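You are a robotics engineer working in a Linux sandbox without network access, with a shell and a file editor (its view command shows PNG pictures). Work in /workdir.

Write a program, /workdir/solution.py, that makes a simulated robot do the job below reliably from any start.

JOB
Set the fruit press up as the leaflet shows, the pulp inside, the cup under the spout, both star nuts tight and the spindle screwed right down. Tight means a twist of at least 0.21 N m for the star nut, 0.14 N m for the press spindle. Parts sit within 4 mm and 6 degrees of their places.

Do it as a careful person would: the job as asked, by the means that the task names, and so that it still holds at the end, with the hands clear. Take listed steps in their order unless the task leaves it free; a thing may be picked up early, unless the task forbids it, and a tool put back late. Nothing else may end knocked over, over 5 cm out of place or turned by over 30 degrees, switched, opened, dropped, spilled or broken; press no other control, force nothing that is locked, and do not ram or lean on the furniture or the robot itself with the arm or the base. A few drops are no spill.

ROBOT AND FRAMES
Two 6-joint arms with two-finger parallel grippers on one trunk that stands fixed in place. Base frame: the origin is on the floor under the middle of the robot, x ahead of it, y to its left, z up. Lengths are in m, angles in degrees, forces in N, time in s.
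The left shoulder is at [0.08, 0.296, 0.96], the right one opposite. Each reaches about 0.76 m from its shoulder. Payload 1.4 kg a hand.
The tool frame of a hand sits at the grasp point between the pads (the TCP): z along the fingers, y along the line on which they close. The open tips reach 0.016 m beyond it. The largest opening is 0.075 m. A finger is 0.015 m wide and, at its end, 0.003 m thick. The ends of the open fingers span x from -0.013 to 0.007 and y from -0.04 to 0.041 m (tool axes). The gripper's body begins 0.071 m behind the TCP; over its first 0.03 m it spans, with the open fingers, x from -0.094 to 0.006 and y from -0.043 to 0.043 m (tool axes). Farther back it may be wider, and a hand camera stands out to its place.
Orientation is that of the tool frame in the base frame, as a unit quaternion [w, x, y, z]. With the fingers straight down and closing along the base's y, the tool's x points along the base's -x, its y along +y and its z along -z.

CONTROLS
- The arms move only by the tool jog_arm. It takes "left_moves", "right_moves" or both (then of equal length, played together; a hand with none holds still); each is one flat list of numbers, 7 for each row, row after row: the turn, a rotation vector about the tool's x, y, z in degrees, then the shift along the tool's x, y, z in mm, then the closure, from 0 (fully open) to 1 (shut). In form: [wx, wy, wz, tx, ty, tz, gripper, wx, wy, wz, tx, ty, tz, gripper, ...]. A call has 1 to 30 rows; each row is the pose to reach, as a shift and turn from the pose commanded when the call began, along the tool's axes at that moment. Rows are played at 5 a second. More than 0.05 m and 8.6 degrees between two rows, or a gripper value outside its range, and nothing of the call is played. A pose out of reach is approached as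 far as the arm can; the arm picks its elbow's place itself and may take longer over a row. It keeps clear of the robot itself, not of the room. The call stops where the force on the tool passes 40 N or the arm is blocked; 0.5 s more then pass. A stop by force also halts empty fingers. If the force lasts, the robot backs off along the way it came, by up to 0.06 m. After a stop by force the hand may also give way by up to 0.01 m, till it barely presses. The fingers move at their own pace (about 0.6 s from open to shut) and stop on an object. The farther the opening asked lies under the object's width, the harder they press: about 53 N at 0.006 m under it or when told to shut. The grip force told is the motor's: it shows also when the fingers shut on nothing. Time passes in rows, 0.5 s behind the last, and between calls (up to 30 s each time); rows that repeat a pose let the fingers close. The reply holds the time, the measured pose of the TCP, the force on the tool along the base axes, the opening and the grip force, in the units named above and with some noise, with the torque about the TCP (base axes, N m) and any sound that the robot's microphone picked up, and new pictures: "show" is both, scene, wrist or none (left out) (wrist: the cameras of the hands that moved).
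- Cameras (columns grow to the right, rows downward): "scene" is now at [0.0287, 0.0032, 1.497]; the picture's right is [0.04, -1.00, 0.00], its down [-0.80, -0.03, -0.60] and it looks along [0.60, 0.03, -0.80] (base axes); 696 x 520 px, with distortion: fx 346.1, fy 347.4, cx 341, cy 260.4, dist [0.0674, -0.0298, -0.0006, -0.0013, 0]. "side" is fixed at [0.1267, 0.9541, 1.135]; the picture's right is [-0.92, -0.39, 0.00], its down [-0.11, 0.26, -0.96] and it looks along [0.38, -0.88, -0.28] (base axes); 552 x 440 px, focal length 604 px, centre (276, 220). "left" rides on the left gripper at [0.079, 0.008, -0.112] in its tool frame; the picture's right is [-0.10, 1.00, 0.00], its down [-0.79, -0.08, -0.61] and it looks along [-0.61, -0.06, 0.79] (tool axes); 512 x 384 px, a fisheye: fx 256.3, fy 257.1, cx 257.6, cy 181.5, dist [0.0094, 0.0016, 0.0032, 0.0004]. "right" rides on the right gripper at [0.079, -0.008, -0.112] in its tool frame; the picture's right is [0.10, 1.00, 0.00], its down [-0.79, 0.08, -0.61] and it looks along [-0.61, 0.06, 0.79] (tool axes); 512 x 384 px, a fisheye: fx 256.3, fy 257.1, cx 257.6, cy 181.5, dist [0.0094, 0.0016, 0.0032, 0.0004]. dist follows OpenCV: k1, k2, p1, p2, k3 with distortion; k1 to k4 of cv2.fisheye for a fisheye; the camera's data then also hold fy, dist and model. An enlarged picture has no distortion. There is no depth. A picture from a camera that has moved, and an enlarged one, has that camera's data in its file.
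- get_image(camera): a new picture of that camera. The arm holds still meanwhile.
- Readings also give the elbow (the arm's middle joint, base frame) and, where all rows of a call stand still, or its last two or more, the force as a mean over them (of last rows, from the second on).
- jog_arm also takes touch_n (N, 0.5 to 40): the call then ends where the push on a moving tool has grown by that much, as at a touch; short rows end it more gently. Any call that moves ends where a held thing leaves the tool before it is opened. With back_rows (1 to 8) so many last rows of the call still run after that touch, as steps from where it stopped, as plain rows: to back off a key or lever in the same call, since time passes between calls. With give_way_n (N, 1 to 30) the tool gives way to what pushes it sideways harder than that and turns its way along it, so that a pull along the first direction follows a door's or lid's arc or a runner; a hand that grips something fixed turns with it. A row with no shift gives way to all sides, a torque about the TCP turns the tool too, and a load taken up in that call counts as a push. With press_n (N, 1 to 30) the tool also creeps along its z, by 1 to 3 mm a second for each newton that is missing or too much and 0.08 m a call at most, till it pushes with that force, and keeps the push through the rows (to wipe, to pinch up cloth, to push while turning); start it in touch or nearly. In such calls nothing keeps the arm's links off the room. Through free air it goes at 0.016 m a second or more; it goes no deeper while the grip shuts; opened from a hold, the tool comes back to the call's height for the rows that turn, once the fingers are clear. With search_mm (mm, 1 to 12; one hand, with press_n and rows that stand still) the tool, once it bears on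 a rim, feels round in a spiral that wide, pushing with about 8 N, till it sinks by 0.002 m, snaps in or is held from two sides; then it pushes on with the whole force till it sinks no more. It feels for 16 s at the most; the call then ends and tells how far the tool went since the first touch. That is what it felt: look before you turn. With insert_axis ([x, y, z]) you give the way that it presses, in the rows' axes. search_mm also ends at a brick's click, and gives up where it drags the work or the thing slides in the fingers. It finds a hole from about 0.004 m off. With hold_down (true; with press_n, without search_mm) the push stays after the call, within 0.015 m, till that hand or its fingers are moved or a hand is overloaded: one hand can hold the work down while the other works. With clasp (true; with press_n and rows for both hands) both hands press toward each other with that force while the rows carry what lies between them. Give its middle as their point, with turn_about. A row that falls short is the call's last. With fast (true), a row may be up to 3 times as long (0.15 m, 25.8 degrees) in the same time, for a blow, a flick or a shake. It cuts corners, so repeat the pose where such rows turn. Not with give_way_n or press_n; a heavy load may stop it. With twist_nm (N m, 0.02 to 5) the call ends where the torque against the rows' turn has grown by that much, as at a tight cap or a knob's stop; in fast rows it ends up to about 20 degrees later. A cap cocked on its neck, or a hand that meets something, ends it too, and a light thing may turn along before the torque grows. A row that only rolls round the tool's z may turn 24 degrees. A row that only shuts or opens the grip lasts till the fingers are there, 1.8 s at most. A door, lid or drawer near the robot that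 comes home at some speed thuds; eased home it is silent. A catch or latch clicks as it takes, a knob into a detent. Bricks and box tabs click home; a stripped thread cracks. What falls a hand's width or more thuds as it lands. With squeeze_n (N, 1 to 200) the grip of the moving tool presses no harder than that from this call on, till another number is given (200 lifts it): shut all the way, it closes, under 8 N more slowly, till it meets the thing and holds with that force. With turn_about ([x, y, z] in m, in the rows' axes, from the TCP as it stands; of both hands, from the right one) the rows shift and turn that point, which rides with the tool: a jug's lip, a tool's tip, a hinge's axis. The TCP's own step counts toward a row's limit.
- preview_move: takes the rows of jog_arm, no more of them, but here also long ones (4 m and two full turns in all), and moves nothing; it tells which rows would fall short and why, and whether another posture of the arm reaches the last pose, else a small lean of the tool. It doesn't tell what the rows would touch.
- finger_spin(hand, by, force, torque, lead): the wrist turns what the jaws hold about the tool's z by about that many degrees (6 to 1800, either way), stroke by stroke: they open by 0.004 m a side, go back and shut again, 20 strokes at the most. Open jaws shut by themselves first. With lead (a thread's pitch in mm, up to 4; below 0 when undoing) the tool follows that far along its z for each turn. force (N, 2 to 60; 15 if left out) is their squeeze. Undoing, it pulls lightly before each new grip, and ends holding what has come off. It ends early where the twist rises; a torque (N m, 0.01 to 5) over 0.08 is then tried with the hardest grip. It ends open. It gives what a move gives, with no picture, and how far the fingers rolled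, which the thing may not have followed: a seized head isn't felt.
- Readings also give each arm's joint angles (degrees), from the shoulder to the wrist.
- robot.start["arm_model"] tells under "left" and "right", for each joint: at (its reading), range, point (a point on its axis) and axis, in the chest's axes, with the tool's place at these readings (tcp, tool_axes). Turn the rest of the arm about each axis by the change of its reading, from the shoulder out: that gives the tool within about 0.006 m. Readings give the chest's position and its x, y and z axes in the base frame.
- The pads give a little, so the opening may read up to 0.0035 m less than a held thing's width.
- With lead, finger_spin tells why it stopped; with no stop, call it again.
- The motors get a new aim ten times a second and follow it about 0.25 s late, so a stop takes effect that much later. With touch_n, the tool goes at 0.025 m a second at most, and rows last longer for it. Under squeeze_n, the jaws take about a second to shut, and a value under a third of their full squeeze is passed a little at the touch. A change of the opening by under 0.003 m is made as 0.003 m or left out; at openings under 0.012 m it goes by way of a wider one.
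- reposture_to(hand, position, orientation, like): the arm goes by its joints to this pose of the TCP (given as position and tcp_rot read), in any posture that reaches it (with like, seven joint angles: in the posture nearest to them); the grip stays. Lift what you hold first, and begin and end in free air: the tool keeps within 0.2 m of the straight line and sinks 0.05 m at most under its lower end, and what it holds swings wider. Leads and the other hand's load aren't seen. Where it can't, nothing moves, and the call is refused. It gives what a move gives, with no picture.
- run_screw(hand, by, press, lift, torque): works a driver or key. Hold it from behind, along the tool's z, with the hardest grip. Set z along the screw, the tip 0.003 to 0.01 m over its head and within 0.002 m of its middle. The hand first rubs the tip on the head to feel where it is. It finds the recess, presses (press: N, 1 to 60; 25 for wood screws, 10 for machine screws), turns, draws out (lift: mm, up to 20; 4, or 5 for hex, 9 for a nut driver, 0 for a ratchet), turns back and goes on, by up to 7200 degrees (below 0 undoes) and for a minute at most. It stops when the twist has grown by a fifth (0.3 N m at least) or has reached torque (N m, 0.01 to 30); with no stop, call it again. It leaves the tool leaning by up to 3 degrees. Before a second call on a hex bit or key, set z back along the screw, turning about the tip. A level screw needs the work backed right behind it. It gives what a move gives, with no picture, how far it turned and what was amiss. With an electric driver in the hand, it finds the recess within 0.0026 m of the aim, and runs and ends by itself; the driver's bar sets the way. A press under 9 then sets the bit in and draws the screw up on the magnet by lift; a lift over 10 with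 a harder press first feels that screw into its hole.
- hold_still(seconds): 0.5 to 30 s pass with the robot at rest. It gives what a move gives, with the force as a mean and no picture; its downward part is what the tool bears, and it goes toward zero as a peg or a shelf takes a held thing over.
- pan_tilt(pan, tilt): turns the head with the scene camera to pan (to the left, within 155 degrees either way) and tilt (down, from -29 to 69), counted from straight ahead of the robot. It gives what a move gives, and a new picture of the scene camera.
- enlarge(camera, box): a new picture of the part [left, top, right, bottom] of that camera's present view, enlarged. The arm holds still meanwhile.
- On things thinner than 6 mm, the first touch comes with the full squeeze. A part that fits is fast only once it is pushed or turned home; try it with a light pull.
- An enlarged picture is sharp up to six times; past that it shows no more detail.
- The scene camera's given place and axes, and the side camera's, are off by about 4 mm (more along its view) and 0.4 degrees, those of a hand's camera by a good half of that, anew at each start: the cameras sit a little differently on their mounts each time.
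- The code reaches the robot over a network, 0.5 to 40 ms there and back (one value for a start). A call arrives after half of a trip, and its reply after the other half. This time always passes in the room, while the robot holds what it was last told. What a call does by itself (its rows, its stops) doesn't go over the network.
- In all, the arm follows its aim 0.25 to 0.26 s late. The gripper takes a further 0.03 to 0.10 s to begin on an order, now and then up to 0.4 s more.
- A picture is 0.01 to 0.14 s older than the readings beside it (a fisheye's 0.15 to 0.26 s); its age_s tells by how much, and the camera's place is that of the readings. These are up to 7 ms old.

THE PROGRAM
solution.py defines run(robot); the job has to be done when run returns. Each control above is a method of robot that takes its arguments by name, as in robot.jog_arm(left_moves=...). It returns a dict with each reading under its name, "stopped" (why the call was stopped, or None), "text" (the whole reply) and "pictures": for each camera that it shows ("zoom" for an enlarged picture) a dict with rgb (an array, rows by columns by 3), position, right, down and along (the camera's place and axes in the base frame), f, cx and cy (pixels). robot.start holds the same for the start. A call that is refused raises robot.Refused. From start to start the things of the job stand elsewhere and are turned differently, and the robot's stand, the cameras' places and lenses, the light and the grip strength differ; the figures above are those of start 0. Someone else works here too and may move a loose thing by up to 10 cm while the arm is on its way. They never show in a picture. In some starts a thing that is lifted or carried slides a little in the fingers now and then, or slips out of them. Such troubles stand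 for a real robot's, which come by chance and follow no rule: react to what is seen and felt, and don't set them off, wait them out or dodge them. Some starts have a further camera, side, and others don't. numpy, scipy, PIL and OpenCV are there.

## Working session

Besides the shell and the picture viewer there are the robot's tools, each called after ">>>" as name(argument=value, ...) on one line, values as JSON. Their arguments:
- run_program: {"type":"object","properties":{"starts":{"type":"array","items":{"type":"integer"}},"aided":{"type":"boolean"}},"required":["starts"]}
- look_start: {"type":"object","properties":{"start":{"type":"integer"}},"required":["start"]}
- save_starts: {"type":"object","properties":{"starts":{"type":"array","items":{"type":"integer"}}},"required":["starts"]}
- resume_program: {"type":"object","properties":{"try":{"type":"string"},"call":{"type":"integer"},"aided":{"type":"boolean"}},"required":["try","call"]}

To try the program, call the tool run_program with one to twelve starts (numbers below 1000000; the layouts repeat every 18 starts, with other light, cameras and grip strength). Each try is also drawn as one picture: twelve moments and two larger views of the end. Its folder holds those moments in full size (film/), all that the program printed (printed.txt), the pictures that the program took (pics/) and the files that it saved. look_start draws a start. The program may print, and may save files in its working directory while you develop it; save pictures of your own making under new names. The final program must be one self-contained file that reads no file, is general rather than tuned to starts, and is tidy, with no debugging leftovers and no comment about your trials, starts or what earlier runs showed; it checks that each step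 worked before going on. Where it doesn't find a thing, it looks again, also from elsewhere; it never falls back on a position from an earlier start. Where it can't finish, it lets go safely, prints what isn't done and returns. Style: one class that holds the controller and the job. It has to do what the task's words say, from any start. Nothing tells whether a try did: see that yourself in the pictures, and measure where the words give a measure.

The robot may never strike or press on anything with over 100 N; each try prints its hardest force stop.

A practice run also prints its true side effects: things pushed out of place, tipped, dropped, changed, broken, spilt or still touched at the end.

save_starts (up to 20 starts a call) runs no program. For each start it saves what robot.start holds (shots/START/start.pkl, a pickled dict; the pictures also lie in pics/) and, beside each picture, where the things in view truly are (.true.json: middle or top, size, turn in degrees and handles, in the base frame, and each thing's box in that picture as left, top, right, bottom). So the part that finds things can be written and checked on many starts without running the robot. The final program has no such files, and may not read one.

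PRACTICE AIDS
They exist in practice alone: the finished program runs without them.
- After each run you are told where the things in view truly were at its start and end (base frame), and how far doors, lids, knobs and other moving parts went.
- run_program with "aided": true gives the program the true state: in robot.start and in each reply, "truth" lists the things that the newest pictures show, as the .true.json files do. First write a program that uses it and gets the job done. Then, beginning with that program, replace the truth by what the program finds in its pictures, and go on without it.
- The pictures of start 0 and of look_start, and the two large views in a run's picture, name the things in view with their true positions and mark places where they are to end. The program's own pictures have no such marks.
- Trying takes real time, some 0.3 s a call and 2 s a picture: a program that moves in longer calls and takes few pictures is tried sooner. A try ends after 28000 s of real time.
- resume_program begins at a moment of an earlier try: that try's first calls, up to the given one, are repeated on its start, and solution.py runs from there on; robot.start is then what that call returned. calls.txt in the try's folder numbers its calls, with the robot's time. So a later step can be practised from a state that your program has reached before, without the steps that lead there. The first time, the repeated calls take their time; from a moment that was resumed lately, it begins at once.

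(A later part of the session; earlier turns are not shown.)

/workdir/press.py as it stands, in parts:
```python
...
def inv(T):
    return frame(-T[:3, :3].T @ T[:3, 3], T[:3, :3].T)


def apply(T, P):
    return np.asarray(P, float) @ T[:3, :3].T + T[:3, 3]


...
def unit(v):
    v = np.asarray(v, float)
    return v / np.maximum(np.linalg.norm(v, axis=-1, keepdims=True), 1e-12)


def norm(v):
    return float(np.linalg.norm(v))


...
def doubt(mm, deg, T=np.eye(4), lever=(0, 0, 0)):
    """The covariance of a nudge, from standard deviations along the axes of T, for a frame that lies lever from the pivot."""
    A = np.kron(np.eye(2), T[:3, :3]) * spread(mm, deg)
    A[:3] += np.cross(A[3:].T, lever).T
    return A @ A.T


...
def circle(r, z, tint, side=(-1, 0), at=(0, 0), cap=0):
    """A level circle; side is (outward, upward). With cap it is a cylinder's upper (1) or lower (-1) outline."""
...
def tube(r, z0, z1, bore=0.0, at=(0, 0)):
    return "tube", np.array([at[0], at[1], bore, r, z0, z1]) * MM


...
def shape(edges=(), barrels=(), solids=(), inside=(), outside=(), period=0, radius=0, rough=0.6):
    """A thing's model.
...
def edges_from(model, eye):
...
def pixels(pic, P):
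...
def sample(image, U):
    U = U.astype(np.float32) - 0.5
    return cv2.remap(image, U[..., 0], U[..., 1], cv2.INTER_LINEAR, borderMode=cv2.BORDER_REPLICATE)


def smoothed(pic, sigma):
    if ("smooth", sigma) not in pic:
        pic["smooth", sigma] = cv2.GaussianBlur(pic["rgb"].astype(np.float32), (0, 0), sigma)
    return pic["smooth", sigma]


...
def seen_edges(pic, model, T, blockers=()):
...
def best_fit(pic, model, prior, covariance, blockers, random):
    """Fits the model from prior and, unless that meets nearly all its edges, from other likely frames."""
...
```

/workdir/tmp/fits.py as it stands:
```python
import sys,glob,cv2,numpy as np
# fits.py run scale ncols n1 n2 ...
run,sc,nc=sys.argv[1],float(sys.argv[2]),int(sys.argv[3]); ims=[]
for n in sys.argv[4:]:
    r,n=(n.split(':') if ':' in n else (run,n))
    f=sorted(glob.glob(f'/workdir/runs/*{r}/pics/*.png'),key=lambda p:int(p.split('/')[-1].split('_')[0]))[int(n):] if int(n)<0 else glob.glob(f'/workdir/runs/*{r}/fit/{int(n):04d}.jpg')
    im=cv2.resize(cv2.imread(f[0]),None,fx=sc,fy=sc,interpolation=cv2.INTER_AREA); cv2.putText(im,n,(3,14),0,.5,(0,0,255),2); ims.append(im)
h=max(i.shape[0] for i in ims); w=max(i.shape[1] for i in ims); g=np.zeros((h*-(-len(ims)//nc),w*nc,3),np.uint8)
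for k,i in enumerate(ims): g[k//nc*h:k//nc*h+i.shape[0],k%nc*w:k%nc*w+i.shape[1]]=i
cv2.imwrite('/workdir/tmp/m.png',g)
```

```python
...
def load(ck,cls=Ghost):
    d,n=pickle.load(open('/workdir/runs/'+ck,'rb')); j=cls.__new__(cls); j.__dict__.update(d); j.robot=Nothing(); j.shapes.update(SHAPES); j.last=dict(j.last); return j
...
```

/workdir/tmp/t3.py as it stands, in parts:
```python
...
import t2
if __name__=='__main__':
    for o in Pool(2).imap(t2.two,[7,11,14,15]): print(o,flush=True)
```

```bash
cd /workdir; echo == 11; grep -B22 -A1 'SITS stave4' runs/022_start11/log.txt | cut -c1-130; echo == 9;  grep -B6 'SITS stave4' runs/022_start9/log.txt | cut -c1-130; echo == 8;  grep -B6 'SITS stave7' runs/022_start8/log.txt | cut -c1-130;  sed -n '/CHOOSE nut1/,/FAILED/p' runs/022_start8/log.txt | cut -c1-130
```

```text
== 11
[92 246s] SITS parcel True
[92 246s] CHECKPOINT 02 cpu 76
[92 246s] CHOOSE stave4 -> slot5 right tilt 30 w 24 drop 0 via (0, 28, 36) effort 1.8 at 322.6 34.4
[94 271s]   measure rack 0.70 0.7 1.0 0.4 0.1 -0.1 -0.2
[96 274s]   glide 0.4 0.6 -31.7 err 0.1 1.5 0.3 0.2 0.0 -0.0 F 0.9 -0.8 4.1 
[101 282s]   settle True 5 0.1 1.5 0.3 0.2 0.0 -0.0 -> 0.8 -0.2 0.9 -0.2 -0.1 -0.1
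[102 283s]   close 1 gap 22.7 35.9
[105 290s]   base right True share 0.76 moved 1.0 -0.5 0.2 -0.0 -0.1 -0.0 | base 0.1 0.2 0.2 -0.0
[105 290s]   measure stave4 0.93 2.9 0.5 -2.0 0.2 -2.0 -0.1
[107 293s]   glide -0.9 -0.4 -6.3 err 2.2 -1.2 1.3 -0.1 -0.4 -0.2 F 0.6 0.9 3.4 
[108 293s]   base right True share 0.79 moved -0.0 -0.4 -0.4 -0.0 0.0 -0.1 | base -0.1 -0.0 -0.0 -0.0
[108 293s]   measure stave4 0.89 0.2 0.4 -0.3 0.1 -0.2 -0.0
[110 297s]   settle True 2 2.4 -0.4 1.4 0.1 -0.6 -0.2 -> 0.3 -0.1 -0.8 0.1 -0.0 -0.7
[111 298s]   glide -0.2 0.3 -8.1 err -0.4 -0.2 3.1 0.1 -0.1 -0.1 F 1.3 0.2 5.6 
[112 300s]   glide 0.5 0.3 5.9 err 1.7 0.3 -0.3 0.1 -0.3 -0.1 F 0.3 0.7 -4.4 
[113 300s]   base right True share 0.81 moved 0.6 0.3 0.6 0.0 -0.0 0.0 | base 0.0 0.1 -0.1 0.0
[113 300s]   measure stave4 0.91 -0.3 0.5 -0.0 0.1 0.1 -0.0
[118 308s]   settle True 5 1.0 0.5 -1.1 0.2 -0.1 -0.2 -> 1.1 0.1 -1.3 0.0 -0.2 0.1
[119 309s]   glide -0.8 -0.0 -7.7 err -1.0 -0.7 2.5 -0.1 0.1 0.1 F 0.7 -0.8 5.1 
[120 312s]   glide 0.8 0.5 -13.8 err 11.7 3.7 11.8 0.7 -2.3 0.1 F 2.1 0.2 6.7 
[123 314s]   base right True share 0.80 moved -0.0 0.7 0.1 0.0 -0.0 0.0 | base 0.0 0.2 0.1 0.0
[123 314s]   measure stave4 0.05 0.9 0.1 3.4 -0.2 1.2 0.0
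[123 314s] SITS stave4 False
[123 314s] CHECKPOINT 03 cpu 99
== 9
[144 339s]   settle True 5 1.0 -0.1 -4.0 0.1 0.1 -0.1 -> 0.4 0.3 0.7 -0.8 0.1 1.0
[145 341s]   glide -0.5 -1.0 -9.7 err 0.4 0.2 6.3 -0.2 -0.8 -0.3 F -1.5 -1.9 6.6 
[147 345s]   glide -0.1 0.1 1.3 err 0.4 -0.4 0.4 0.1 -0.2 -0.2 F -3.7 -7.6 -2.4 
[148 347s]   glide -0.2 0.6 -11.7 err 0.2 0.6 9.6 -0.5 -0.5 0.4 F -2.7 -3.8 6.3 
[151 350s]   base right True share 0.55 moved -0.0 0.3 0.2 0.0 -0.0 -0.0 | base -0.0 0.1 -0.0 -0.0
[151 350s]   measure stave4 0.15 0.1 0.3 -0.3 -0.2 0.0 0.1
[151 350s] SITS stave4 False
== 8
[273 591s]   settle True 2 -0.7 0.5 -1.8 -0.0 -0.1 0.1 -> -0.1 0.1 -1.1 -0.1 -0.2 -0.1
[274 593s]   glide 0.4 -0.2 -7.9 err 0.1 -0.0 4.0 -0.2 -0.2 -0.1 F 5.7 -3.6 8.8 
[276 597s]   glide -1.1 -3.6 0.1 err 0.1 2.7 0.1 0.2 0.1 0.2 F -8.3 8.7 -2.7 
[277 599s]   glide -0.3 -2.4 -11.4 err 0.1 2.2 0.2 0.3 0.1 0.0 F 1.6 1.2 3.1 
[280 602s]   base left True share 0.56 moved -0.4 -0.1 -0.1 0.0 0.0 -0.0 | base -0.2 -0.0 -0.0 -0.0
[280 602s]   measure stave7 0.37 0.6 -0.1 -0.3 -0.5 -0.7 -0.0
[280 602s] SITS stave7 False
[471 1078s] CHOOSE nut1 -> seat left tilt 24 w 29 drop 0 via (0, 0, 25) effort 0.7 at 272.1 -68.7
[475 1091s]   measure nut1 0.71 1.7 -0.1 0.3 -0.0 -0.0 0.0
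[477 1094s]   glide 2.6 -0.6 -32.8 err -1.0 -1.9 1.3 -0.5 0.2 -0.8 F -0.1 -0.2 4.1 
[480 1099s]   settle True 3 -1.1 -2.0 1.3 -0.5 0.2 -0.8 -> 0.2 1.2 1.1 0.3 -0.1 0.0
[481 1100s]   close 1 gap 28.9 40.5
[484 1107s]   base left True share 0.64 moved -0.1 0.4 -0.4 0.0 -0.0 0.0 | base -0.1 0.2 -0.1 0.0
[484 1107s]   measure nut1 0.38 1.1 -0.4 0.5 0.4 0.3 -0.0
[484 1107s]   measure nut1 0.59 5.5 -3.0 -2.8 -1.5 -4.2 0.1
[485 1109s]   glide -4.3 3.9 -10.3 err 1.2 1.2 0.2 0.2 -0.2 0.3 F -9.7 4.8 -4.2 
[486 1109s]   base left True share 0.64 moved 0.3 0.4 -0.2 0.0 -0.0 0.0 | base 0.0 0.2 -0.0 0.0
[486 1109s]   measure nut1 0.55 -0.2 -0.1 -0.3 0.2 0.4 -0.0
[489 1114s]   settle True 3 0.8 0.7 0.1 0.4 0.2 0.2 -> 0.6 -0.1 0.8 0.2 0.3 0.6
[490 1116s]   glide -0.7 0.3 -9.9 err -0.0 -0.7 2.8 -0.2 0.0 0.2 F 8.9 -4.5 3.5 
[493 1120s]   base left True share 0.67 moved -0.1 0.2 -0.2 0.0 -0.0 0.0 | base -0.0 0.1 -0.0 0.0
[493 1120s]   measure nut1 0.12 0.7 0.4 1.0 -0.0 0.2 -0.0
[493 1120s] SITS nut1 False
[493 1120s] sweep nut1 left 12 [232.5 150.   67.5]
[495 1123s]   base left True share 0.73 moved -0.2 -0.0 -0.2 -0.0 -0.0 -0.0 | base -0.1 -0.0 -0.0 -0.0
[495 1123s]   measure nut1 0.02 0.1 -0.0 2.1 0.0 0.0 -0.0
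[495 1123s]   screw seen None counted 191.0
[499 1133s]   close 2 gap 0.3 0.1
[499 1133s] FAILED Traceback (most recent call last):
```

```bash
cd /workdir; python3 tmp/fits.py x 0.75 3 022_start11:113 022_start11:123 022_start9:151 022_start8:280 022_start8:486 022_start8:493
```

```text
(no output)
```

View /workdir/tmp/m.png

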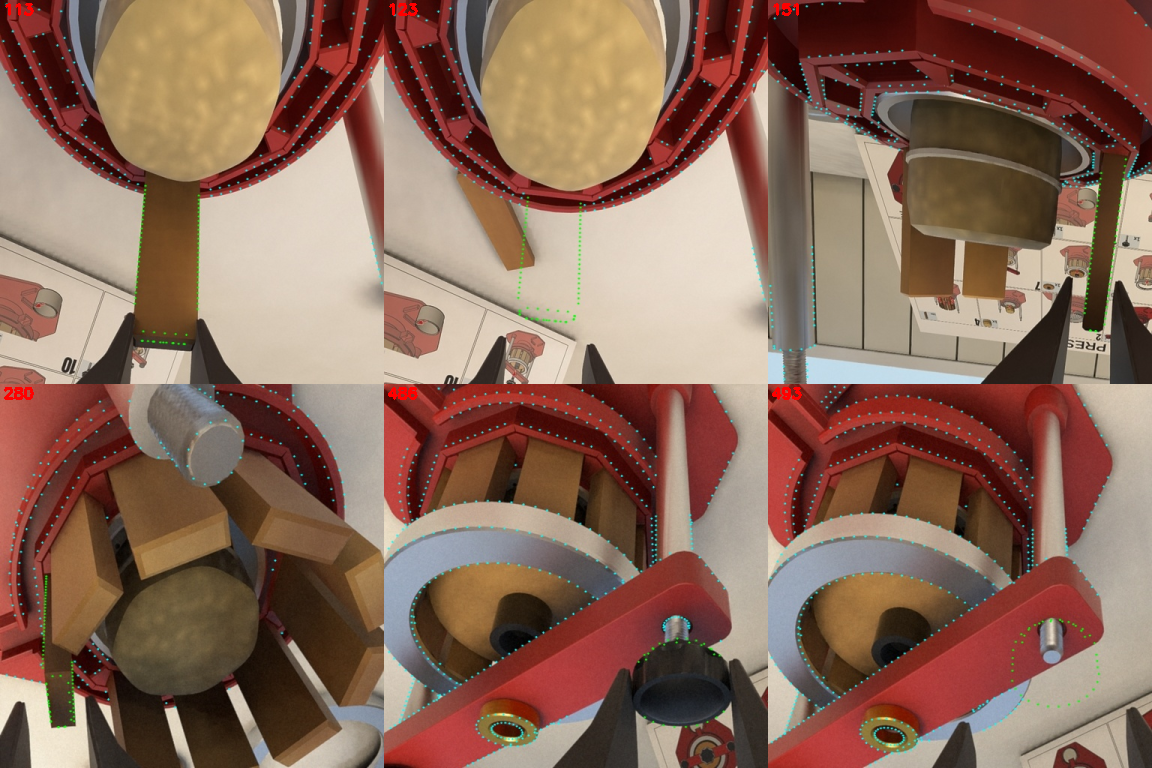

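```bash
cd /workdir; sed -n '/CHECKPOINT 17/,/FAILED/p' runs/022_start3/log.txt | cut -c1-125 | awk 'NR<50 || /close|seen|!!|FAILED/' | head -70; echo == 9; sed -n '/CHECKPOINT 17/,/FAILED/p' runs/022_start9/log.txt | cut -c1-125
```

```text
[537 1334s] CHECKPOINT 17 cpu 139
[544 1346s] inspect spindle 597.5 68.4 True 619.8 128.8 746.6
[544 1346s] CHOOSE spindle -> seat left tilt 90 w 52 drop 0 via (0, 0, 62) effort 2.0 at 619.8 128.8
[546 1352s]   measure spindle 0.85 1.9 -1.6 -0.6 0.0 -0.0 -1.0
[548 1355s]   glide 1.3 -2.0 -30.7 err 0.7 0.4 0.8 -0.1 -0.2 0.1 F -0.7 1.4 3.5 
[549 1356s]   close 1 gap 53.0 32.4
[552 1364s]   base left True share 0.64 moved 0.1 -0.2 -1.3 0.0 -0.0 0.0 | base 0.3 0.0 -0.6 0.0
[552 1364s]   measure spindle 0.78 0.9 -1.0 -0.2 -0.6 -0.0 -0.0
[553 1366s]   glide -0.3 -0.7 -10.6 err -0.6 0.8 -0.7 0.3 0.2 -0.0 F 1.0 -0.2 2.6 
[554 1366s]   base left True share 0.59 moved -0.2 -0.5 -0.1 -0.0 -0.0 -0.0 | base -0.0 -0.1 -0.2 -0.0
[554 1366s]   measure spindle 0.76 0.1 -0.2 -0.0 -0.1 -0.0 -0.0
[556 1370s]   settle True 2 -0.4 1.0 -0.6 0.3 0.2 0.0 -> -0.6 0.3 -0.2 -0.1 0.1 0.0
[557 1371s]   glide 0.5 -0.5 -8.8 err 0.3 0.7 2.6 0.2 -0.1 0.1 F -1.3 0.0 5.0 
[558 1375s]   glide -0.1 -0.5 -41.6 err 4.8 -1.5 16.5 -3.0 -2.1 1.6 F 0.3 0.7 4.8 
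[561 1379s]   base left True share 0.80 moved -0.1 -0.3 -0.0 -0.0 -0.0 -0.0 | base 0.0 0.0 -0.0 -0.0
[561 1379s]   measure spindle 0.85 -1.2 -0.0 3.8 -0.3 -0.3 0.0
[561 1379s] SITS spindle False
[561 1379s] sweep spindle right 30 [285. 210. 135.]
[564 1390s]   base right True share 0.57 moved -0.5 0.9 -0.1 0.0 0.0 -0.0 | base -0.2 0.4 0.0 -0.0
[564 1390s]   measure spindle 0.54 -0.0 0.1 2.6 -0.2 -0.0 0.0
[564 1390s]   screw seen 149.64907305877762 counted 147.0
[567 1397s]   close 1 gap 53.0 14.8
[571 1415s]   close 1 gap 53.3 15.1
[572 1415s]   !! stopped in row 4 (right hand): the torque grew by the amount asked; the commanded pose is now the measured o
[573 1417s]   fix_aim set()
[576 1422s]   twist 0.17 yaw 2.9 off -0.8 1.2 77.4 gap 68.5
[577 1423s]   close 1 gap 52.7 54.3
[577 1423s]   twist 0.12 yaw 2.7 off 0.5 1.4 77.3 gap 52.7
[578 1424s]   twist 0.16 yaw -0.2 off 1.1 1.5 77.2 gap 52.7
[579 1426s]   twist 0.16 yaw -2.5 off 1.4 1.3 76.9 gap 52.7
[580 1427s]   twist 0.17 yaw -5.0 off 1.5 1.3 76.9 gap 52.7
[581 1428s]   twist 0.18 yaw -7.1 off 1.5 1.2 77.3 gap 52.7
[582 1429s]   twist 0.23 yaw -9.0 off 1.5 1.4 77.2 gap 52.7
[583 1430s]   twist 0.17 yaw -10.9 off 1.7 1.5 77.2 gap 52.7
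[584 1431s]   twist 0.21 yaw -13.5 off 1.8 1.4 77.2 gap 52.7
[585 1432s]   twist 0.12 yaw -14.5 off 1.5 1.1 75.8 gap 52.7
[586 1434s]   twist 0.19 yaw -17.8 off 1.7 1.2 76.9 gap 52.7
[587 1435s]   twist 0.16 yaw -20.0 off 1.8 1.3 76.9 gap 52.7
[588 1436s]   twist 0.16 yaw -22.4 off 1.7 1.3 76.9 gap 52.7
[589 1437s]   twist 0.12 yaw -24.2 off 1.8 1.1 75.5 gap 52.7
[590 1438s]   twist 0.19 yaw -27.4 off 2.0 1.1 76.9 gap 52.7
[591 1439s]   twist 0.16 yaw -28.8 off 1.9 1.0 75.3 gap 52.7
[592 1440s]   twist 0.20 yaw -32.1 off 2.4 1.1 76.8 gap 52.7
[593 1441s]   twist 0.13 yaw -33.3 off 2.0 0.7 75.5 gap 52.7
[594 1442s]   twist 0.15 yaw -36.5 off 2.3 0.9 76.4 gap 52.7
[595 1444s]   twist 0.13 yaw -38.5 off 2.4 0.6 75.0 gap 52.7
[596 1445s]   twist 0.17 yaw -41.5 off 2.3 0.9 76.7 gap 52.7
[597 1446s]   twist 0.16 yaw -43.3 off 2.6 0.5 74.8 gap 52.7
[598 1447s]   twist 0.13 yaw -45.9 off 2.3 0.8 76.5 gap 52.7
[614 1468s]   close 1 gap 52.7 14.6
[618 1483s]   screw seen 147.5210203265592 counted 145.8
[619 1485s]   close 1 gap 53.6 15.2
[619 1485s] FAILED Traceback (most recent call last):
== 9
[539 1353s] CHECKPOINT 17 cpu 160
[546 1364s] inspect spindle 581.8 277.6 True 500.5 300.8 743.7
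[546 1364s] CHOOSE spindle -> seat left tilt 84 w 52 drop 0 via (0, 0, 62) effort 1.3 at 500.5 300.8
[548 1367s]   measure spindle 0.31 -1.0 -0.6 -0.1 0.0 0.0 -0.4
[552 1375s]   base scene True share 0.71 moved 0.6 0.2 -0.4 0.0 -0.1 0.0 | base -0.2 0.0 -0.2 0.0
[558 1383s] inspect spindle 581.0 277.5 True 641.6 298.4 743.6
[558 1383s] CHOOSE spindle -> spot left tilt 90 w 13 drop 0 via (0, 0, 44.0) effort 5.8 at 641.6 298.4
[560 1397s]   measure spindle 0.78 -5.2 2.8 0.6 -0.1 0.2 -3.4
[564 1405s]   base scene True share 0.71 moved 0.1 0.0 -0.1 0.0 -0.0 0.0 | base -0.1 -0.0 -0.1 0.0
[566 1410s]   base scene True share 0.71 moved 0.1 0.0 -0.0 0.0 -0.0 0.0 | base -0.1 -0.0 -0.0 0.0
[568 1416s]   base scene True share 0.71 moved 0.0 0.0 -0.0 0.0 -0.0 0.0 | base -0.1 -0.0 -0.0 -0.0
[568 1416s] FAILED Traceback (most recent call last):
```

```bash
cd /workdir; for s in 5 6; do echo == $s; sed -n '/CHECKPOINT 17/,/FAILED/p' runs/022_start$s/log.txt | cut -c1-125 | grep -E 'CHOOSE|measure|seen|!!|twist|sweep|SITS|glide.*-[34][0-9]\.. err|CHECK' | awk '/twist/{n++; if(n%3!=1) next} 1' | cut -c1-105; done
```

```text
== 5
[544 1328s] CHECKPOINT 17 cpu 143
[551 1339s] CHOOSE spindle -> spot left tilt 24 w 52 drop 0 via (0, 0, 44.0) effort 0.6 at 622.1 200.1
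[553 1347s]   measure spindle 0.49 0.5 0.4 -3.6 -0.1 -0.1 0.0
[564 1364s] CHOOSE spindle -> spot left tilt 24 w 52 drop 0 via (0, 0, 44.0) effort 0.5 at 619.1 205.4
[566 1370s]   measure spindle 0.51 4.6 -3.2 -3.4 -0.1 -0.1 0.2
[568 1373s]   glide 2.7 0.1 -30.4 err 0.6 -1.3 1.3 -0.2 -0.3 -0.4 F 0.9 0.9 3.2 
[574 1382s]   measure spindle 0.59 -0.6 -1.6 3.3 -0.2 -0.1 -0.1
[575 1385s]   glide -0.7 1.8 -45.7 err -2.0 -1.9 0.6 -0.3 0.2 -0.1 F -0.3 -0.8 2.7 
[576 1385s]   measure spindle 0.53 -0.1 -0.1 0.2 0.0 0.0 -0.0
[581 1393s] CHOOSE spindle -> seat left tilt 42 w 52 drop 0 via (0, 0, 62) effort 1.5 at 528.9 239.7
[584 1401s]   measure spindle 0.72 0.8 8.1 -0.1 0.0 0.1 -4.7
[593 1417s]   measure spindle 0.63 1.5 2.1 0.7 1.2 -0.9 -0.0
[595 1420s]   measure spindle 0.78 -0.1 0.2 0.1 0.2 -0.0 -0.0
[599 1428s]   glide 0.3 0.5 -38.6 err 0.4 0.1 3.2 -0.3 -0.2 0.2 F 4.4 -4.3 0.6 
[602 1431s]   measure spindle 0.67 0.1 -0.1 3.5 0.0 0.1 0.0
[602 1431s] SITS spindle True
[602 1431s] sweep spindle right 24 [285.  210.  127.5]
[605 1443s]   measure spindle 0.52 -0.0 0.1 2.6 -0.5 0.1 0.0
[605 1443s]   screw seen 149.62466192320022 counted 147.0
[620 1498s]   measure spindle 0.58 -0.1 0.0 1.8 -0.2 -0.3 -0.0
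[620 1498s]   screw seen 146.84037724097064 counted 145.0
[637 1565s]   measure spindle 0.56 -0.1 -0.0 -0.2 0.0 -0.4 -0.0
[637 1565s]   screw seen 143.0807687900867 counted 143.3
[654 1633s]   measure spindle 0.47 -0.1 -0.0 -2.1 0.0 -0.3 -0.0
[654 1633s]   screw seen 138.46545942970744 counted 140.6
[664 1670s]   !! stopped in row 16 (right hand): the torque grew by the amount asked; the commanded pose 
[668 1684s]   twist 0.12 yaw 2.7 off 0.7 1.1 75.9 gap 67.7
[671 1688s]   twist 0.35 yaw 1.9 off 0.5 0.8 76.0 gap 52.4
[674 1691s]   twist 0.37 yaw -0.7 off 0.3 1.0 75.9 gap 52.4
[677 1694s]   twist 0.38 yaw -3.0 off 0.4 0.9 75.9 gap 52.4
[683 1703s]   measure spindle 0.46 -0.1 -0.0 -2.6 -0.0 -0.2 0.0
[683 1703s]   screw seen 135.63677400084805 counted 138.2
[683 1703s] CHECKPOINT 18 cpu 153
[683 1703s] CHOOSE cup -> seat right tilt 24 w 50 drop 0 via (28, 0, 30) effort 0.7 at 531.9 -424.3
[686 1712s]   measure cup 0.52 2.2 -2.2 1.8 0.2 -0.0 0.0
== 6
[565 1383s] CHECKPOINT 17 cpu 147
[572 1394s] CHOOSE spindle -> seat left tilt 90 w 52 drop 0 via (0, 0, 62) effort 1.5 at 519.2 224.5
[574 1398s]   measure spindle 0.44 -3.6 0.7 -0.4 -0.0 0.0 0.2
[584 1412s] CHOOSE spindle -> seat left tilt 84 w 52 drop 0 via (0, 0, 62) effort 1.4 at 525.1 203.6
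[586 1417s]   measure spindle 0.41 -2.0 -1.9 0.0 -0.0 0.0 0.9
[596 1432s] CHOOSE spindle -> spot left tilt 24 w 52 drop 0 via (0, 0, 44.0) effort 1.6 at 651.3 282.9
[598 1437s]   measure spindle 0.62 2.8 3.7 -2.9 0.1 -0.1 0.0
[600 1440s]   glide 3.3 2.2 -30.5 err 0.5 -1.4 0.5 -0.0 -0.2 -0.2 F 0.5 -1.4 3.6 
[605 1452s]   measure spindle 0.55 0.4 -0.7 1.3 1.1 -0.2 -0.1
[606 1455s]   glide -3.2 1.4 -45.0 err -1.0 2.1 -1.6 0.3 0.2 0.2 F 0.0 -0.9 3.3 
[607 1455s]   measure spindle 0.48 0.0 0.0 -0.3 0.2 -0.0 -0.0
[607 1455s]   measure spindle 0.58 -0.4 1.8 -4.3 3.4 -0.5 -0.5
[612 1464s] CHOOSE spindle -> seat right tilt 66 w 52 drop 0 via (0, 0, 62) effort 0.9 at 228.5 -36.9
[615 1477s]   measure spindle 0.80 5.8 1.9 1.2 -0.1 0.0 -0.2
[617 1480s]   glide -2.8 0.6 -33.4 err 4.0 2.2 3.8 0.6 -0.4 -0.2 F 0.1 0.5 2.6 
[622 1490s]   measure spindle 0.86 -1.6 -0.3 1.8 -0.6 1.2 0.0
[624 1492s]   measure spindle 0.88 -0.0 -0.2 0.2 -0.1 0.1 -0.0
[626 1498s]   glide 0.4 0.8 -36.9 err -0.1 0.5 3.3 0.1 -0.3 0.1 F -0.3 -1.5 5.9 
[629 1501s]   measure spindle 0.57 -0.6 0.1 3.2 0.5 0.1 0.0
[629 1501s] SITS spindle True
[629 1501s] sweep spindle right 36 [285.  210.  142.5]
[631 1505s]   measure spindle 0.68 0.1 0.0 3.4 -0.1 0.4 0.0
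[631 1505s]   screw seen 150.44669340200866 counted 147.0
[646 1556s]   measure spindle 0.68 0.0 0.0 2.7 -0.1 0.1 0.0
[646 1556s]   screw seen 147.88364405327368 counted 145.2
[663 1617s]   measure spindle 0.63 0.0 0.0 0.2 0.0 0.1 0.0
[663 1617s]   screw seen 144.3712881872714 counted 144.2
[673 1651s]   !! stopped in row 4 (right hand): the torque grew by the amount asked; the commanded pose i
[677 1657s]   twist 0.14 yaw 3.4 off 1.2 -3.0 76.3 gap 68.3
[680 1661s]   twist 0.16 yaw 0.0 off -0.5 -2.3 76.0 gap 52.1
[683 1664s]   twist 0.18 yaw -7.0 off 0.1 -2.8 76.0 gap 52.1
[686 1667s]   twist 0.14 yaw -12.8 off -0.5 -2.7 76.1 gap 52.1
[689 1671s]   twist 0.13 yaw -19.7 off -0.5 -2.9 76.1 gap 52.1
[692 1674s]   twist 0.14 yaw -25.7 off -0.8 -2.7 76.0 gap 52.1
[695 1678s]   twist 0.16 yaw -31.9 off -1.3 -2.5 75.8 gap 52.1
[698 1681s]   twist 0.15 yaw -38.5 off -1.1 -2.5 75.7 gap 52.1
[701 1684s]   twist 0.12 yaw -44.9 off -1.8 -1.9 75.7 gap 52.1
[704 1688s]   twist 0.12 yaw -52.2 off -1.7 -1.9 75.7 gap 52.1
[707 1691s]   twist 0.12 yaw -58.7 off -1.7 -1.2 75.5 gap 52.1
[710 1694s]   twist 0.13 yaw -66.2 off -2.0 -1.5 75.7 gap 52.3
[713 1698s]   twist 0.19 yaw -72.5 off -2.0 -0.9 75.6 gap 52.3
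[723 1722s]   measure spindle 0.64 -0.1 -0.0 -1.9 -0.0 -0.3 -0.0
[723 1722s]   screw seen 140.61639655457947 counted 142.5
[740 1784s]   measure spindle 0.64 -0.0 -0.0 -2.5 0.1 -0.1 -0.0
[740 1784s]   screw seen 136.71466117308216 counted 139.2
[742 1786s]   !! stopped in row 18 (right hand): the torque grew by the amount asked; the commanded pose 
[747 1802s]   twist 0.11 yaw 3.0 off -0.1 0.6 77.9 gap 51.9
[750 1806s]   twist 0.33 yaw -0.6 off 0.0 0.4 77.7 gap 51.9
[753 1809s]   twist 0.35 yaw -2.9 off 0.3 0.3 77.7 gap 51.9
[756 1812s]   twist 0.36 yaw -5.8 off 0.5 0.3 77.7 gap 51.9
[759 1816s]   twist 0.46 yaw -7.5 off 0.3 0.2 77.6 gap 51.9
[764 1823s]   measure spindle 0.52 -0.0 0.0 -2.4 -0.2 -0.0 0.0
[764 1823s]   screw seen 135.59672539688472 counted 137.9
[764 1823s] CHECKPOINT 18 cpu 160
[764 1823s] CHOOSE cup -> seat right tilt 24 w 50 drop 0 via (28, 0, 30) effort 0.7 at 527.6 -185.8
[767 1832s]   measure cup 0.00 0.0 0.0 0.0 0.0 0.0 -0.0
[799 1914s] CHOOSE cup -> seat right tilt 54 w 50 drop 0 via (28, 0, 30) effort 1.1 at 703.0 -275.9
[801 1918s]   measure cup 0.50 5.0 0.8 -1.5 0.0 0.1 0.0
[811 1933s] CHOOSE cup -> seat right tilt 54 w 50 drop 0 via (28, 0, 30) effort 1.1 at 704.3 -276.3
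[813 1936s]   measure cup 0.52 3.9 1.0 -1.0 0.0 0.1 0.0
[815 1939s]   glide 2.2 0.6 -30.8 err 1.0 -0.4 4.8 0.1 -0.5 0.0 F -9.3 -1.2 2.8 
```

```bash
cd /workdir; python3 tmp/fits.py x 0.75 3 022_start6:574 022_start6:598 022_start9:560 022_start5:553 022_start6:813 022_start5:686
```

```text
(no output)
```

View /workdir/tmp/m.png

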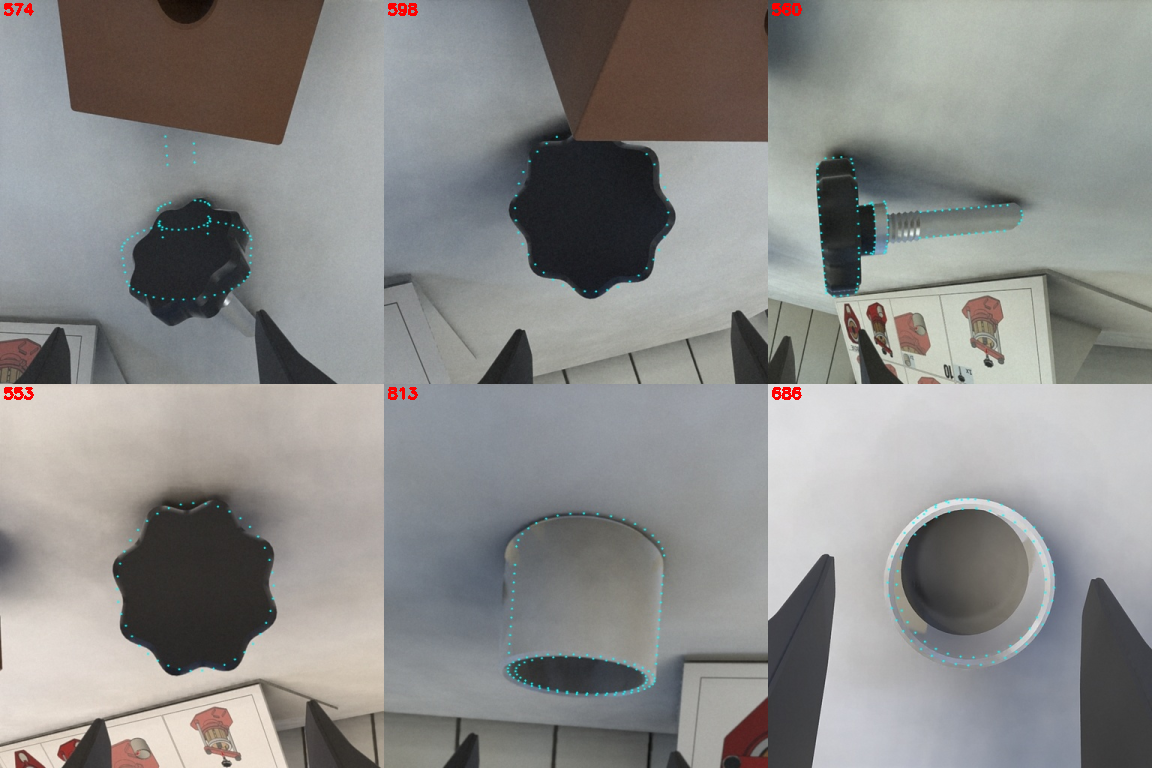

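```bash
cd /workdir; cat > tmp/crop.py <<'EOF'
import sys,glob,pickle; sys.path.insert(0,'/workdir')
from press import *
# crop.py size ncols marks run:n:tag ...
def get(spec):
    r,n,tag=spec.split(':'); return pickle.load(open(glob.glob(f'/workdir/runs/*{r}/fit/{int(n):04d}_{tag}*.pkl')[0],'rb'))
def tile(pic,model,T,bl,S,marks=True,text=''):
    U=pixels(pic,apply(T,edges_from(model,apply(inv(T),pic['frame'][:3,3]))[:,:3])); c=(U.min(0)+U.max(0))/2; w=(U.max(0)-U.min(0)).max()*1.35; k=S/w
    im=cv2.warpAffine(pic['rgb'][:,:,::-1],np.array([[k,0,S/2-k*(c[0]-.5)-.5],[0,k,S/2-k*(c[1]-.5)-.5]]),(S,S),flags=cv2.INTER_CUBIC)
    im=(255*(im/255.)**.7).astype(np.uint8)
    if marks:
        for u in (pixels(pic,apply(T,seen_edges(pic,model,T,bl)[:,:3]))-c)*k+S/2-.5: cv2.circle(im,(int(u[0]*8),int(u[1]*8)),7,(0,255,0),-1,cv2.LINE_AA,3)
    cv2.putText(im,text,(3,14),0,.45,(0,0,255),1); return im
def mont(ims,nc):
    S=ims[0].shape[0]; g=np.zeros((S*-(-len(ims)//nc),S*nc,3),np.uint8)
    for k,i in enumerate(ims): g[k//nc*S:k//nc*S+S,k%nc*S:k%nc*S+S]=i
    cv2.imwrite('/workdir/tmp/m.png',g)
if __name__=='__main__':
    S,nc,marks=map(int,sys.argv[1:4]); ims=[]
    for spec in sys.argv[4:]:
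        pic,tag,model,prior,T,bl=get(spec); ims.append(tile(pic,model,T,bl,S,marks,spec))
    mont(ims,nc)
EOF
ls runs/022_start*/fit/*nut*.pkl | wc -l; ls runs/022_start[5689]/fit/*nut0*.pkl | sed 's/runs.022_//;s/.fit.//' | tr '\n' ' '; python3 tmp/crop.py 300 4 0 022_start8:475:nut 022_start8:484:nut 022_start8:486:nut 019_start3:353:nut 019_start3:364:nut 019_start3:375:nut 022_start6:813:cup 022_start5:686:cup
```

```text
91
start50340_nut0.pkl start50346_nut0.pkl start50348_nut0.pkl start50353_nut0.pkl start50359_nut0.pkl start50361_nut0.pkl start50376_nut0.pkl start50393_nut0.pkl start50410_nut0.pkl start50437_nut0.pkl start60345_nut0.pkl start60352_nut0.pkl start60354_nut0.pkl start60362_nut0.pkl start60372_nut0.pkl start60381_nut0.pkl start60383_nut0.pkl start60398_nut0.pkl start60416_nut0.pkl start60433_nut0.pkl start60461_nut0.pkl start80360_nut0.pkl start80368_nut0.pkl start80370_nut0.pkl start80377_nut0.pkl start80379_nut0.pkl start80394_nut0.pkl start80411_nut0.pkl start80428_nut0.pkl start80445_nut0.pkl start80471_nut0.pkl start90343_nut0.pkl start90350_nut0.pkl start90352_nut0.pkl start90357_nut0.pkl start90359_nut0.pkl start90374_nut0.pkl start90391_nut0.pkl start90408_nut0.pkl start90425_nut0.pkl start90444_nut0.pkl 
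```

View /workdir/tmp/m.png

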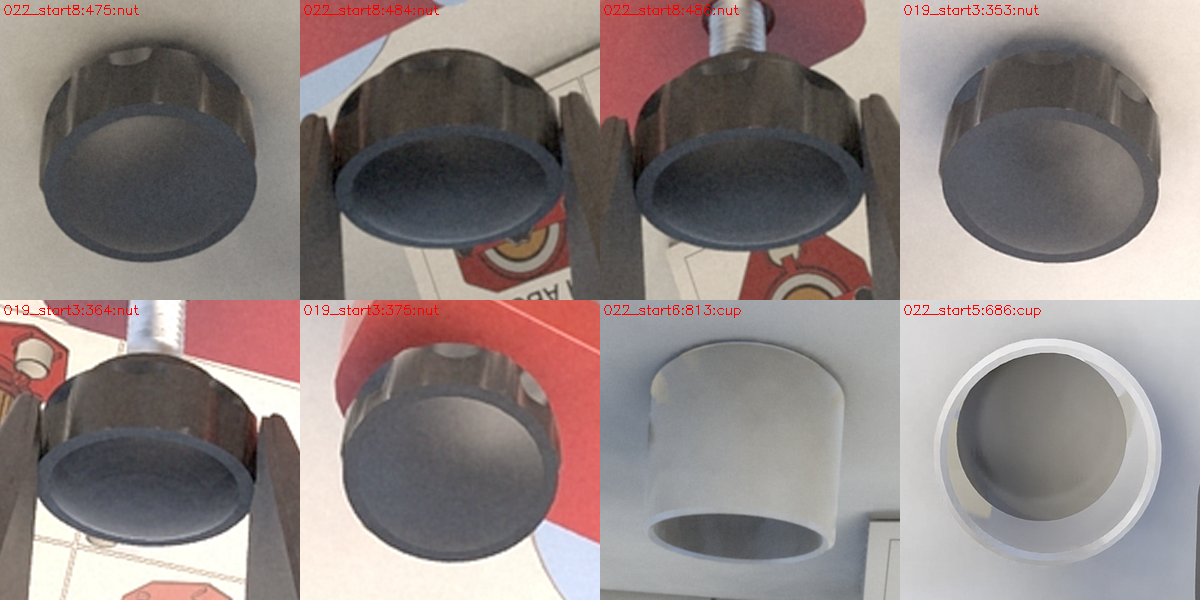

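```bash
cd /workdir; cat > tmp/nutfit.py <<'EOF'
import sys; sys.path.insert(0,'/workdir/tmp')
from crop import *
import re
from scipy.optimize import minimize
np.set_printoptions(precision=2,suppress=True,linewidth=200)
def loadall(tag,runs='022_start*'):
    out=[]
    for f in sorted(glob.glob(f'/workdir/runs/{runs}/fit/*_{tag}*.pkl')):
        pic,t,model,(prior,cov),T,bl=pickle.load(open(f,'rb')); out.append(dict(f=f,pic=pic,prior=prior,cov=cov,T=T,bl=bl))
    return out
if __name__=='__main__':
    S=[s for s in loadall('nut') if s['cov'][0,0]<(.4*MM)**2]
    print(len(S))
    for R in (13.6,13.9,14.2,14.5,14.8):
        m=shape([circle(R,15.2,ANY)],[],[],rough=.3); out=[]
        for s in S:
            T,sh,H=best_fit(s['pic'],m,s['T'],doubt(2.5,.5),s['bl'],np.random.default_rng(0))
            ray=unit(T[:3,3]+.015*UP-s['pic']['frame'][:3,3]); d=(T[:3,3]-s['prior'][:3,3]); 
            # depth shift that brings it onto the stud's axis
            t=-(d[:2]@ray[:2])/(ray[:2]@ray[:2]); out.append((sh,t*1e3,(T[2,3]+t*ray[2]-s['T'][2,3])*1e3))
        out=np.array(out); g=out[:,0]>.55; print(R,g.sum(),np.median(out[g],0),out[g].std(0))
EOF
timeout 550 python3 tmp/nutfit.py
```

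```text
48
13.6 47 [0.88 5.24 0.3 ] [0.09 3.1  0.76]
13.9 47 [0.92 3.64 0.28] [0.07 1.63 0.66]
14.2 47 [0.92 1.41 0.23] [0.06 0.46 0.5 ]
14.5 47 [ 0.96 -0.84  0.2 ] [0.05 0.54 0.49]
14.8 47 [ 0.96 -2.9   0.09] [0.05 0.77 0.47]
```

```bash
cd /workdir; cat > tmp/rz.py <<'EOF'
import sys; sys.path.insert(0,'/workdir/tmp')
from nutfit import *
def rzmap(S,rs,zs,part):
    """mean edge contrast of circles (r,z); part: 'near','far' (side seen from the camera), 'all'"""
    M=np.zeros((len(zs),len(rs)))
    for s in S:
        pic,T=s['pic'],s['fit']; eye=apply(inv(T),pic['frame'][:3,3]); a0=math.atan2(eye[1],eye[0])
        a=a0+{'near':np.linspace(-1.1,1.1,16),'far':np.pi+np.linspace(-1.1,1.1,16)}[part]
        P=np.stack(np.broadcast_arrays(rs[None,:,None]*np.cos(a),rs[None,:,None]*np.sin(a),zs[:,None,None]),-1)*MM
        U=pixels(pic,apply(T,P)); t=unit(np.gradient(U,axis=2)); n=np.stack([-t[...,1],t[...,0]],-1); im=smoothed(pic,.8)
        f=lambda V: sample(im,V.reshape(-1,16,2)).reshape(*V.shape[:3],3)
        A,B=f(U+n),f(U-n); g=np.linalg.norm(A-B,axis=-1)/((A+B).max(-1)/2+40)
        M+=np.sqrt(g.clip(0,.3)).mean(-1)
    return M/len(S)
def showmaps(Ms,rs,zs,k=4):
    ims=[]
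    for M in Ms:
        im=cv2.applyColorMap((255*(M-M.min())/(M.max()-M.min())).astype(np.uint8)[::-1],cv2.COLORMAP_JET); im=cv2.resize(im,None,fx=k,fy=k,interpolation=cv2.INTER_NEAREST)
        for i,r in enumerate(rs):
            if abs(r-round(r/2)*2)<1e-3: cv2.putText(im,'%d'%round(r),(i*k,im.shape[0]-3),0,.35,(255,255,255),1)
        for i,z in enumerate(zs[::-1]):
            if abs(z-round(z/2)*2)<1e-3: cv2.putText(im,'%d'%round(z),(0,i*k+5),0,.35,(255,255,255),1)
        ims.append(im)
    cv2.imwrite('/workdir/tmp/m.png',np.hstack(ims))
if __name__=='__main__':
    S=loadall('nut'); m=shape([circle(14.39,15.2,ANY)],[],[],rough=.3)
    for s in S: s['fit'],s['sh'],_=best_fit(s['pic'],m,s['T'],doubt(2.5,1),s['bl'],np.random.default_rng(0))
    S=[s for s in S if s['sh']>.75]; print(len(S))
    rs,zs=np.arange(7,17,.125),np.arange(-3,18,.125)
    showmaps([rzmap(S,rs,zs,p) for p in('near','far')],rs,zs)
    print('on table: z',[round((s['fit'][2,3]-s['prior'][2,3])*1e3,1) for s in S if s['prior'][2,3]<.75])
EOF
timeout 550 python3 tmp/rz.py
```

```text
85
on table: z [np.float64(0.8), np.float64(-0.0), np.float64(0.4), np.float64(0.1), np.float64(-0.7), np.float64(0.3), np.float64(0.1), np.float64(0.3), np.float64(0.1), np.float64(0.6)]
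```

View /workdir/tmp/m.png

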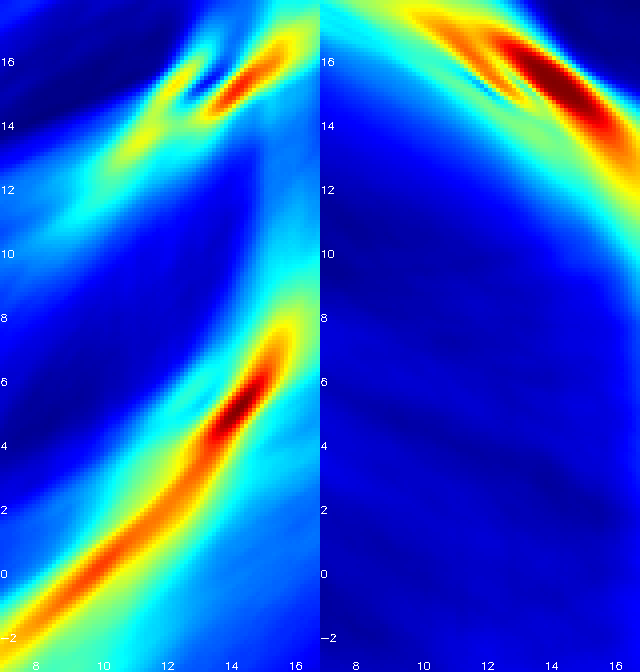

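```bash
cd /workdir; cat > tmp/cupfit.py <<'EOF'
import sys; sys.path.insert(0,'/workdir/tmp')
from rz import *
S=[s for s in loadall('cup') if '0767' not in s['f']]; print([s['f'][-24:] for s in S])
def cup(R,H,w,Rb): return shape([circle(R, H, ANY), circle(R-w, H, ANY), circle(Rb, 0, ANY, cap=-1),circle(Rb-w,2,ANY)], [(0, 0, (R+Rb)/2, 4, H-4, ANY)],[tube(R, 0, H, R-w), tube(R, 0, 2)],rough=.4)
res=[]
for R in (24,25,26,27,28):
  for H in (38,40,42,44,46):
    for w in (1.5,2,2.5):
        m=cup(R,H,w,R); f=[best_fit(s['pic'],m,s['prior'],doubt((5,5,1),.3),s['bl'],np.random.default_rng(0)) for s in S]
        res.append((np.mean([x[1] for x in f]),R,H,w,[round(x[1],2) for x in f],[round((x[0][2,3]-s['prior'][2,3])*1e3,1) for x,s in zip(f,S)],[x[0] for x in f]))
res.sort(key=lambda r:-r[0])
for r in res[:10]: print(r[:6])
r=res[0]; m=cup(*r[1:4],r[1]); mont([tile(s['pic'],m,T,s['bl'],380) for s,T in zip(S,r[6])],3)
EOF
timeout 550 python3 tmp/cupfit.py | sed 's/np.float64//g'
```

```text
['_start5/fit/0686_cup.pkl', '_start6/fit/0801_cup.pkl', '_start6/fit/0813_cup.pkl']
((0.5944444444444444), 26, 40, 1.5, [0.68, 0.54, 0.57], [(-0.2), (-0.7), (-0.4)])
((0.5825863678804856), 26, 42, 1.5, [0.73, 0.53, 0.49], [(-1.6), (-1.2), (-2.0)])
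((0.5739130434782609), 25, 38, 1.5, [0.76, 0.48, 0.49], [(-1.4), (0.6), (1.0)])
((0.5571741854636592), 25, 38, 2, [0.78, 0.45, 0.45], [(-0.0), (1.2), (1.6)])
((0.5533308975764218), 25, 44, 1.5, [0.63, 0.52, 0.5], [(-1.1), (-1.6), (-1.6)])
((0.5330115312416197), 24, 40, 1.5, [0.56, 0.53, 0.5], [(1.7), (-1.0), (-0.6)])
((0.5318720804886813), 25, 46, 1.5, [0.68, 0.46, 0.45], [(0.5), (-3.2), (-3.2)])
((0.5074674527143208), 26, 40, 2.5, [0.55, 0.5, 0.47], [(-0.4), (-1.9), (-1.3)])
((0.506568144499179), 25, 40, 2, [0.57, 0.47, 0.47], [(0.9), (-1.2), (-0.7)])
((0.5000712149266486), 26, 40, 2, [0.53, 0.5, 0.48], [(-0.3), (-2.0), (-1.9)])
```

View /workdir/tmp/m.png

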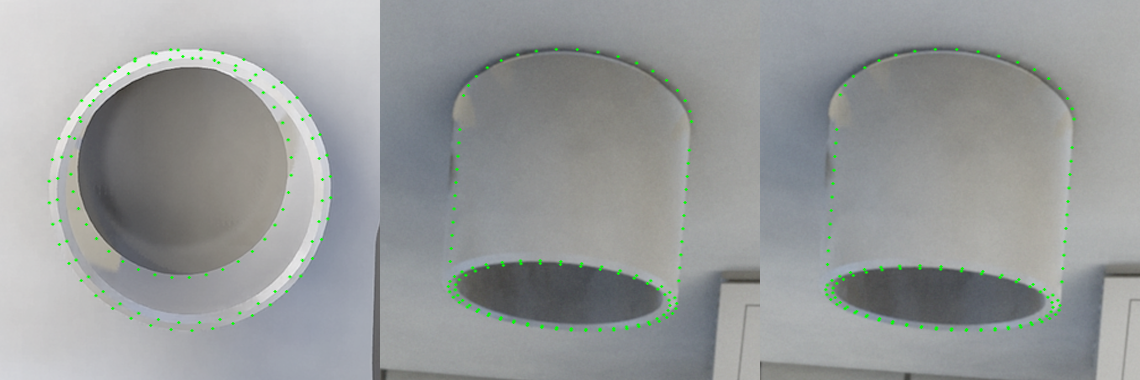

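```bash
cd /workdir; tail -14 runs/022_start5/log.txt | head -5 | cut -c1-120; grep -A8 '\[815' runs/022_start6/log.txt | cut -c1-120 | head -6; cat > tmp/cupfit2.py <<'EOF'
import sys; sys.path.insert(0,'/workdir/tmp')
from rz import *
S=[s for s in loadall('cup') if '0767' not in s['f']]
def cup(R,H,w,f,Rb): return shape([circle(R, H-.8, ANY,cap=1), circle(R-w, H-.5, ANY), circle(Rb, 0.5, ANY, cap=-1),circle(R-w,f,ANY)], [(0, 0, R, 4, H-4, ANY)],[tube(R, 0, H, R-w), tube(R, 0, f)],rough=.5)
res=[]
for R in (26,26.5,27,27.5):
  for H in (39,40,41,42,43):
    for w in (2.5,3,3.5):
      for fl in (3,):
        m=cup(R,H,w,fl,R-.3); f=[best_fit(s['pic'],m,s['prior'],doubt((5,5,1),.3),s['bl'],np.random.default_rng(0)) for s in S]
        res.append((np.mean([x[1] for x in f]),R,H,w,fl,[round(x[1],2) for x in f],[round((x[0][2,3]-s['prior'][2,3])*1e3,1) for x,s in zip(f,S)],[x[0] for x in f]))
res.sort(key=lambda r:-r[0])
for r in res[:8]: print(r[:7])
r=res[0]; m=cup(*r[1:5],r[1]-.3); mont([tile(s['pic'],m,T,s['bl'],380) for s,T in zip(S,r[7])],3)
EOF
timeout 550 python3 tmp/cupfit2.py | sed 's/np.float64//g'
```

```text
    if self.move(name, target):
       ~~~~~~~~~^^^^^^^^^^^^^^
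  File "/workdir/press.py", line 1694, in move
    T = self.lower(stop)
  File "/workdir/press.py", line 1501, in lower
[815 1939s]   glide 2.2 0.6 -30.8 err 1.0 -0.4 4.8 0.1 -0.5 0.0 F -9.3 -1.2 2.8 
[820 1947s]   settle True 5 1.1 -0.4 4.9 0.1 -0.5 0.0 -> -1.9 0.5 1.4 0.3 0.6 0.2
[821 1948s]   close 1 gap 51.7 15.7
[826 1962s]   base scene True share 0.70 moved -0.0 0.1 -0.0 0.0 -0.0 -0.0 | base -0.0 0.1 -0.0 -0.0
[826 1962s] FAILED                         ~~~~~~~~^^^^^^^^^^^^^^^^^^^^^
  File "/workdir/press.py", line 1705, in fit
((0.7326838803240959), 26, 39, 3, 3, [0.9, 0.63, 0.67], [(0.7), (0.5), (1.0)])
((0.7289424860853432), 26.5, 39, 3, 3, [0.89, 0.65, 0.64], [(-1.8), (0.1), (0.5)])
((0.7207267404861906), 26.5, 39, 3.5, 3, [0.84, 0.66, 0.66], [(-0.2), (0.3), (0.8)])
((0.6988539832576529), 26, 40, 3, 3, [0.84, 0.65, 0.61], [(0.0), (-0.4), (0.1)])
((0.6435135135135135), 27, 39, 3.5, 3, [0.54, 0.7, 0.69], [(-2.3), (-0.3), (0.2)])
((0.6293490460157126), 26, 42, 3, 3, [0.79, 0.59, 0.52], [(-1.4), (-1.7), (-1.4)])
((0.6272727272727273), 26.5, 40, 3, 3, [0.58, 0.7, 0.6], [(-1.9), (-0.9), (-0.7)])
((0.6097081930415263), 26.5, 40, 3.5, 3, [0.55, 0.66, 0.63], [(-0.8), (-0.8), (-0.2)])
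```

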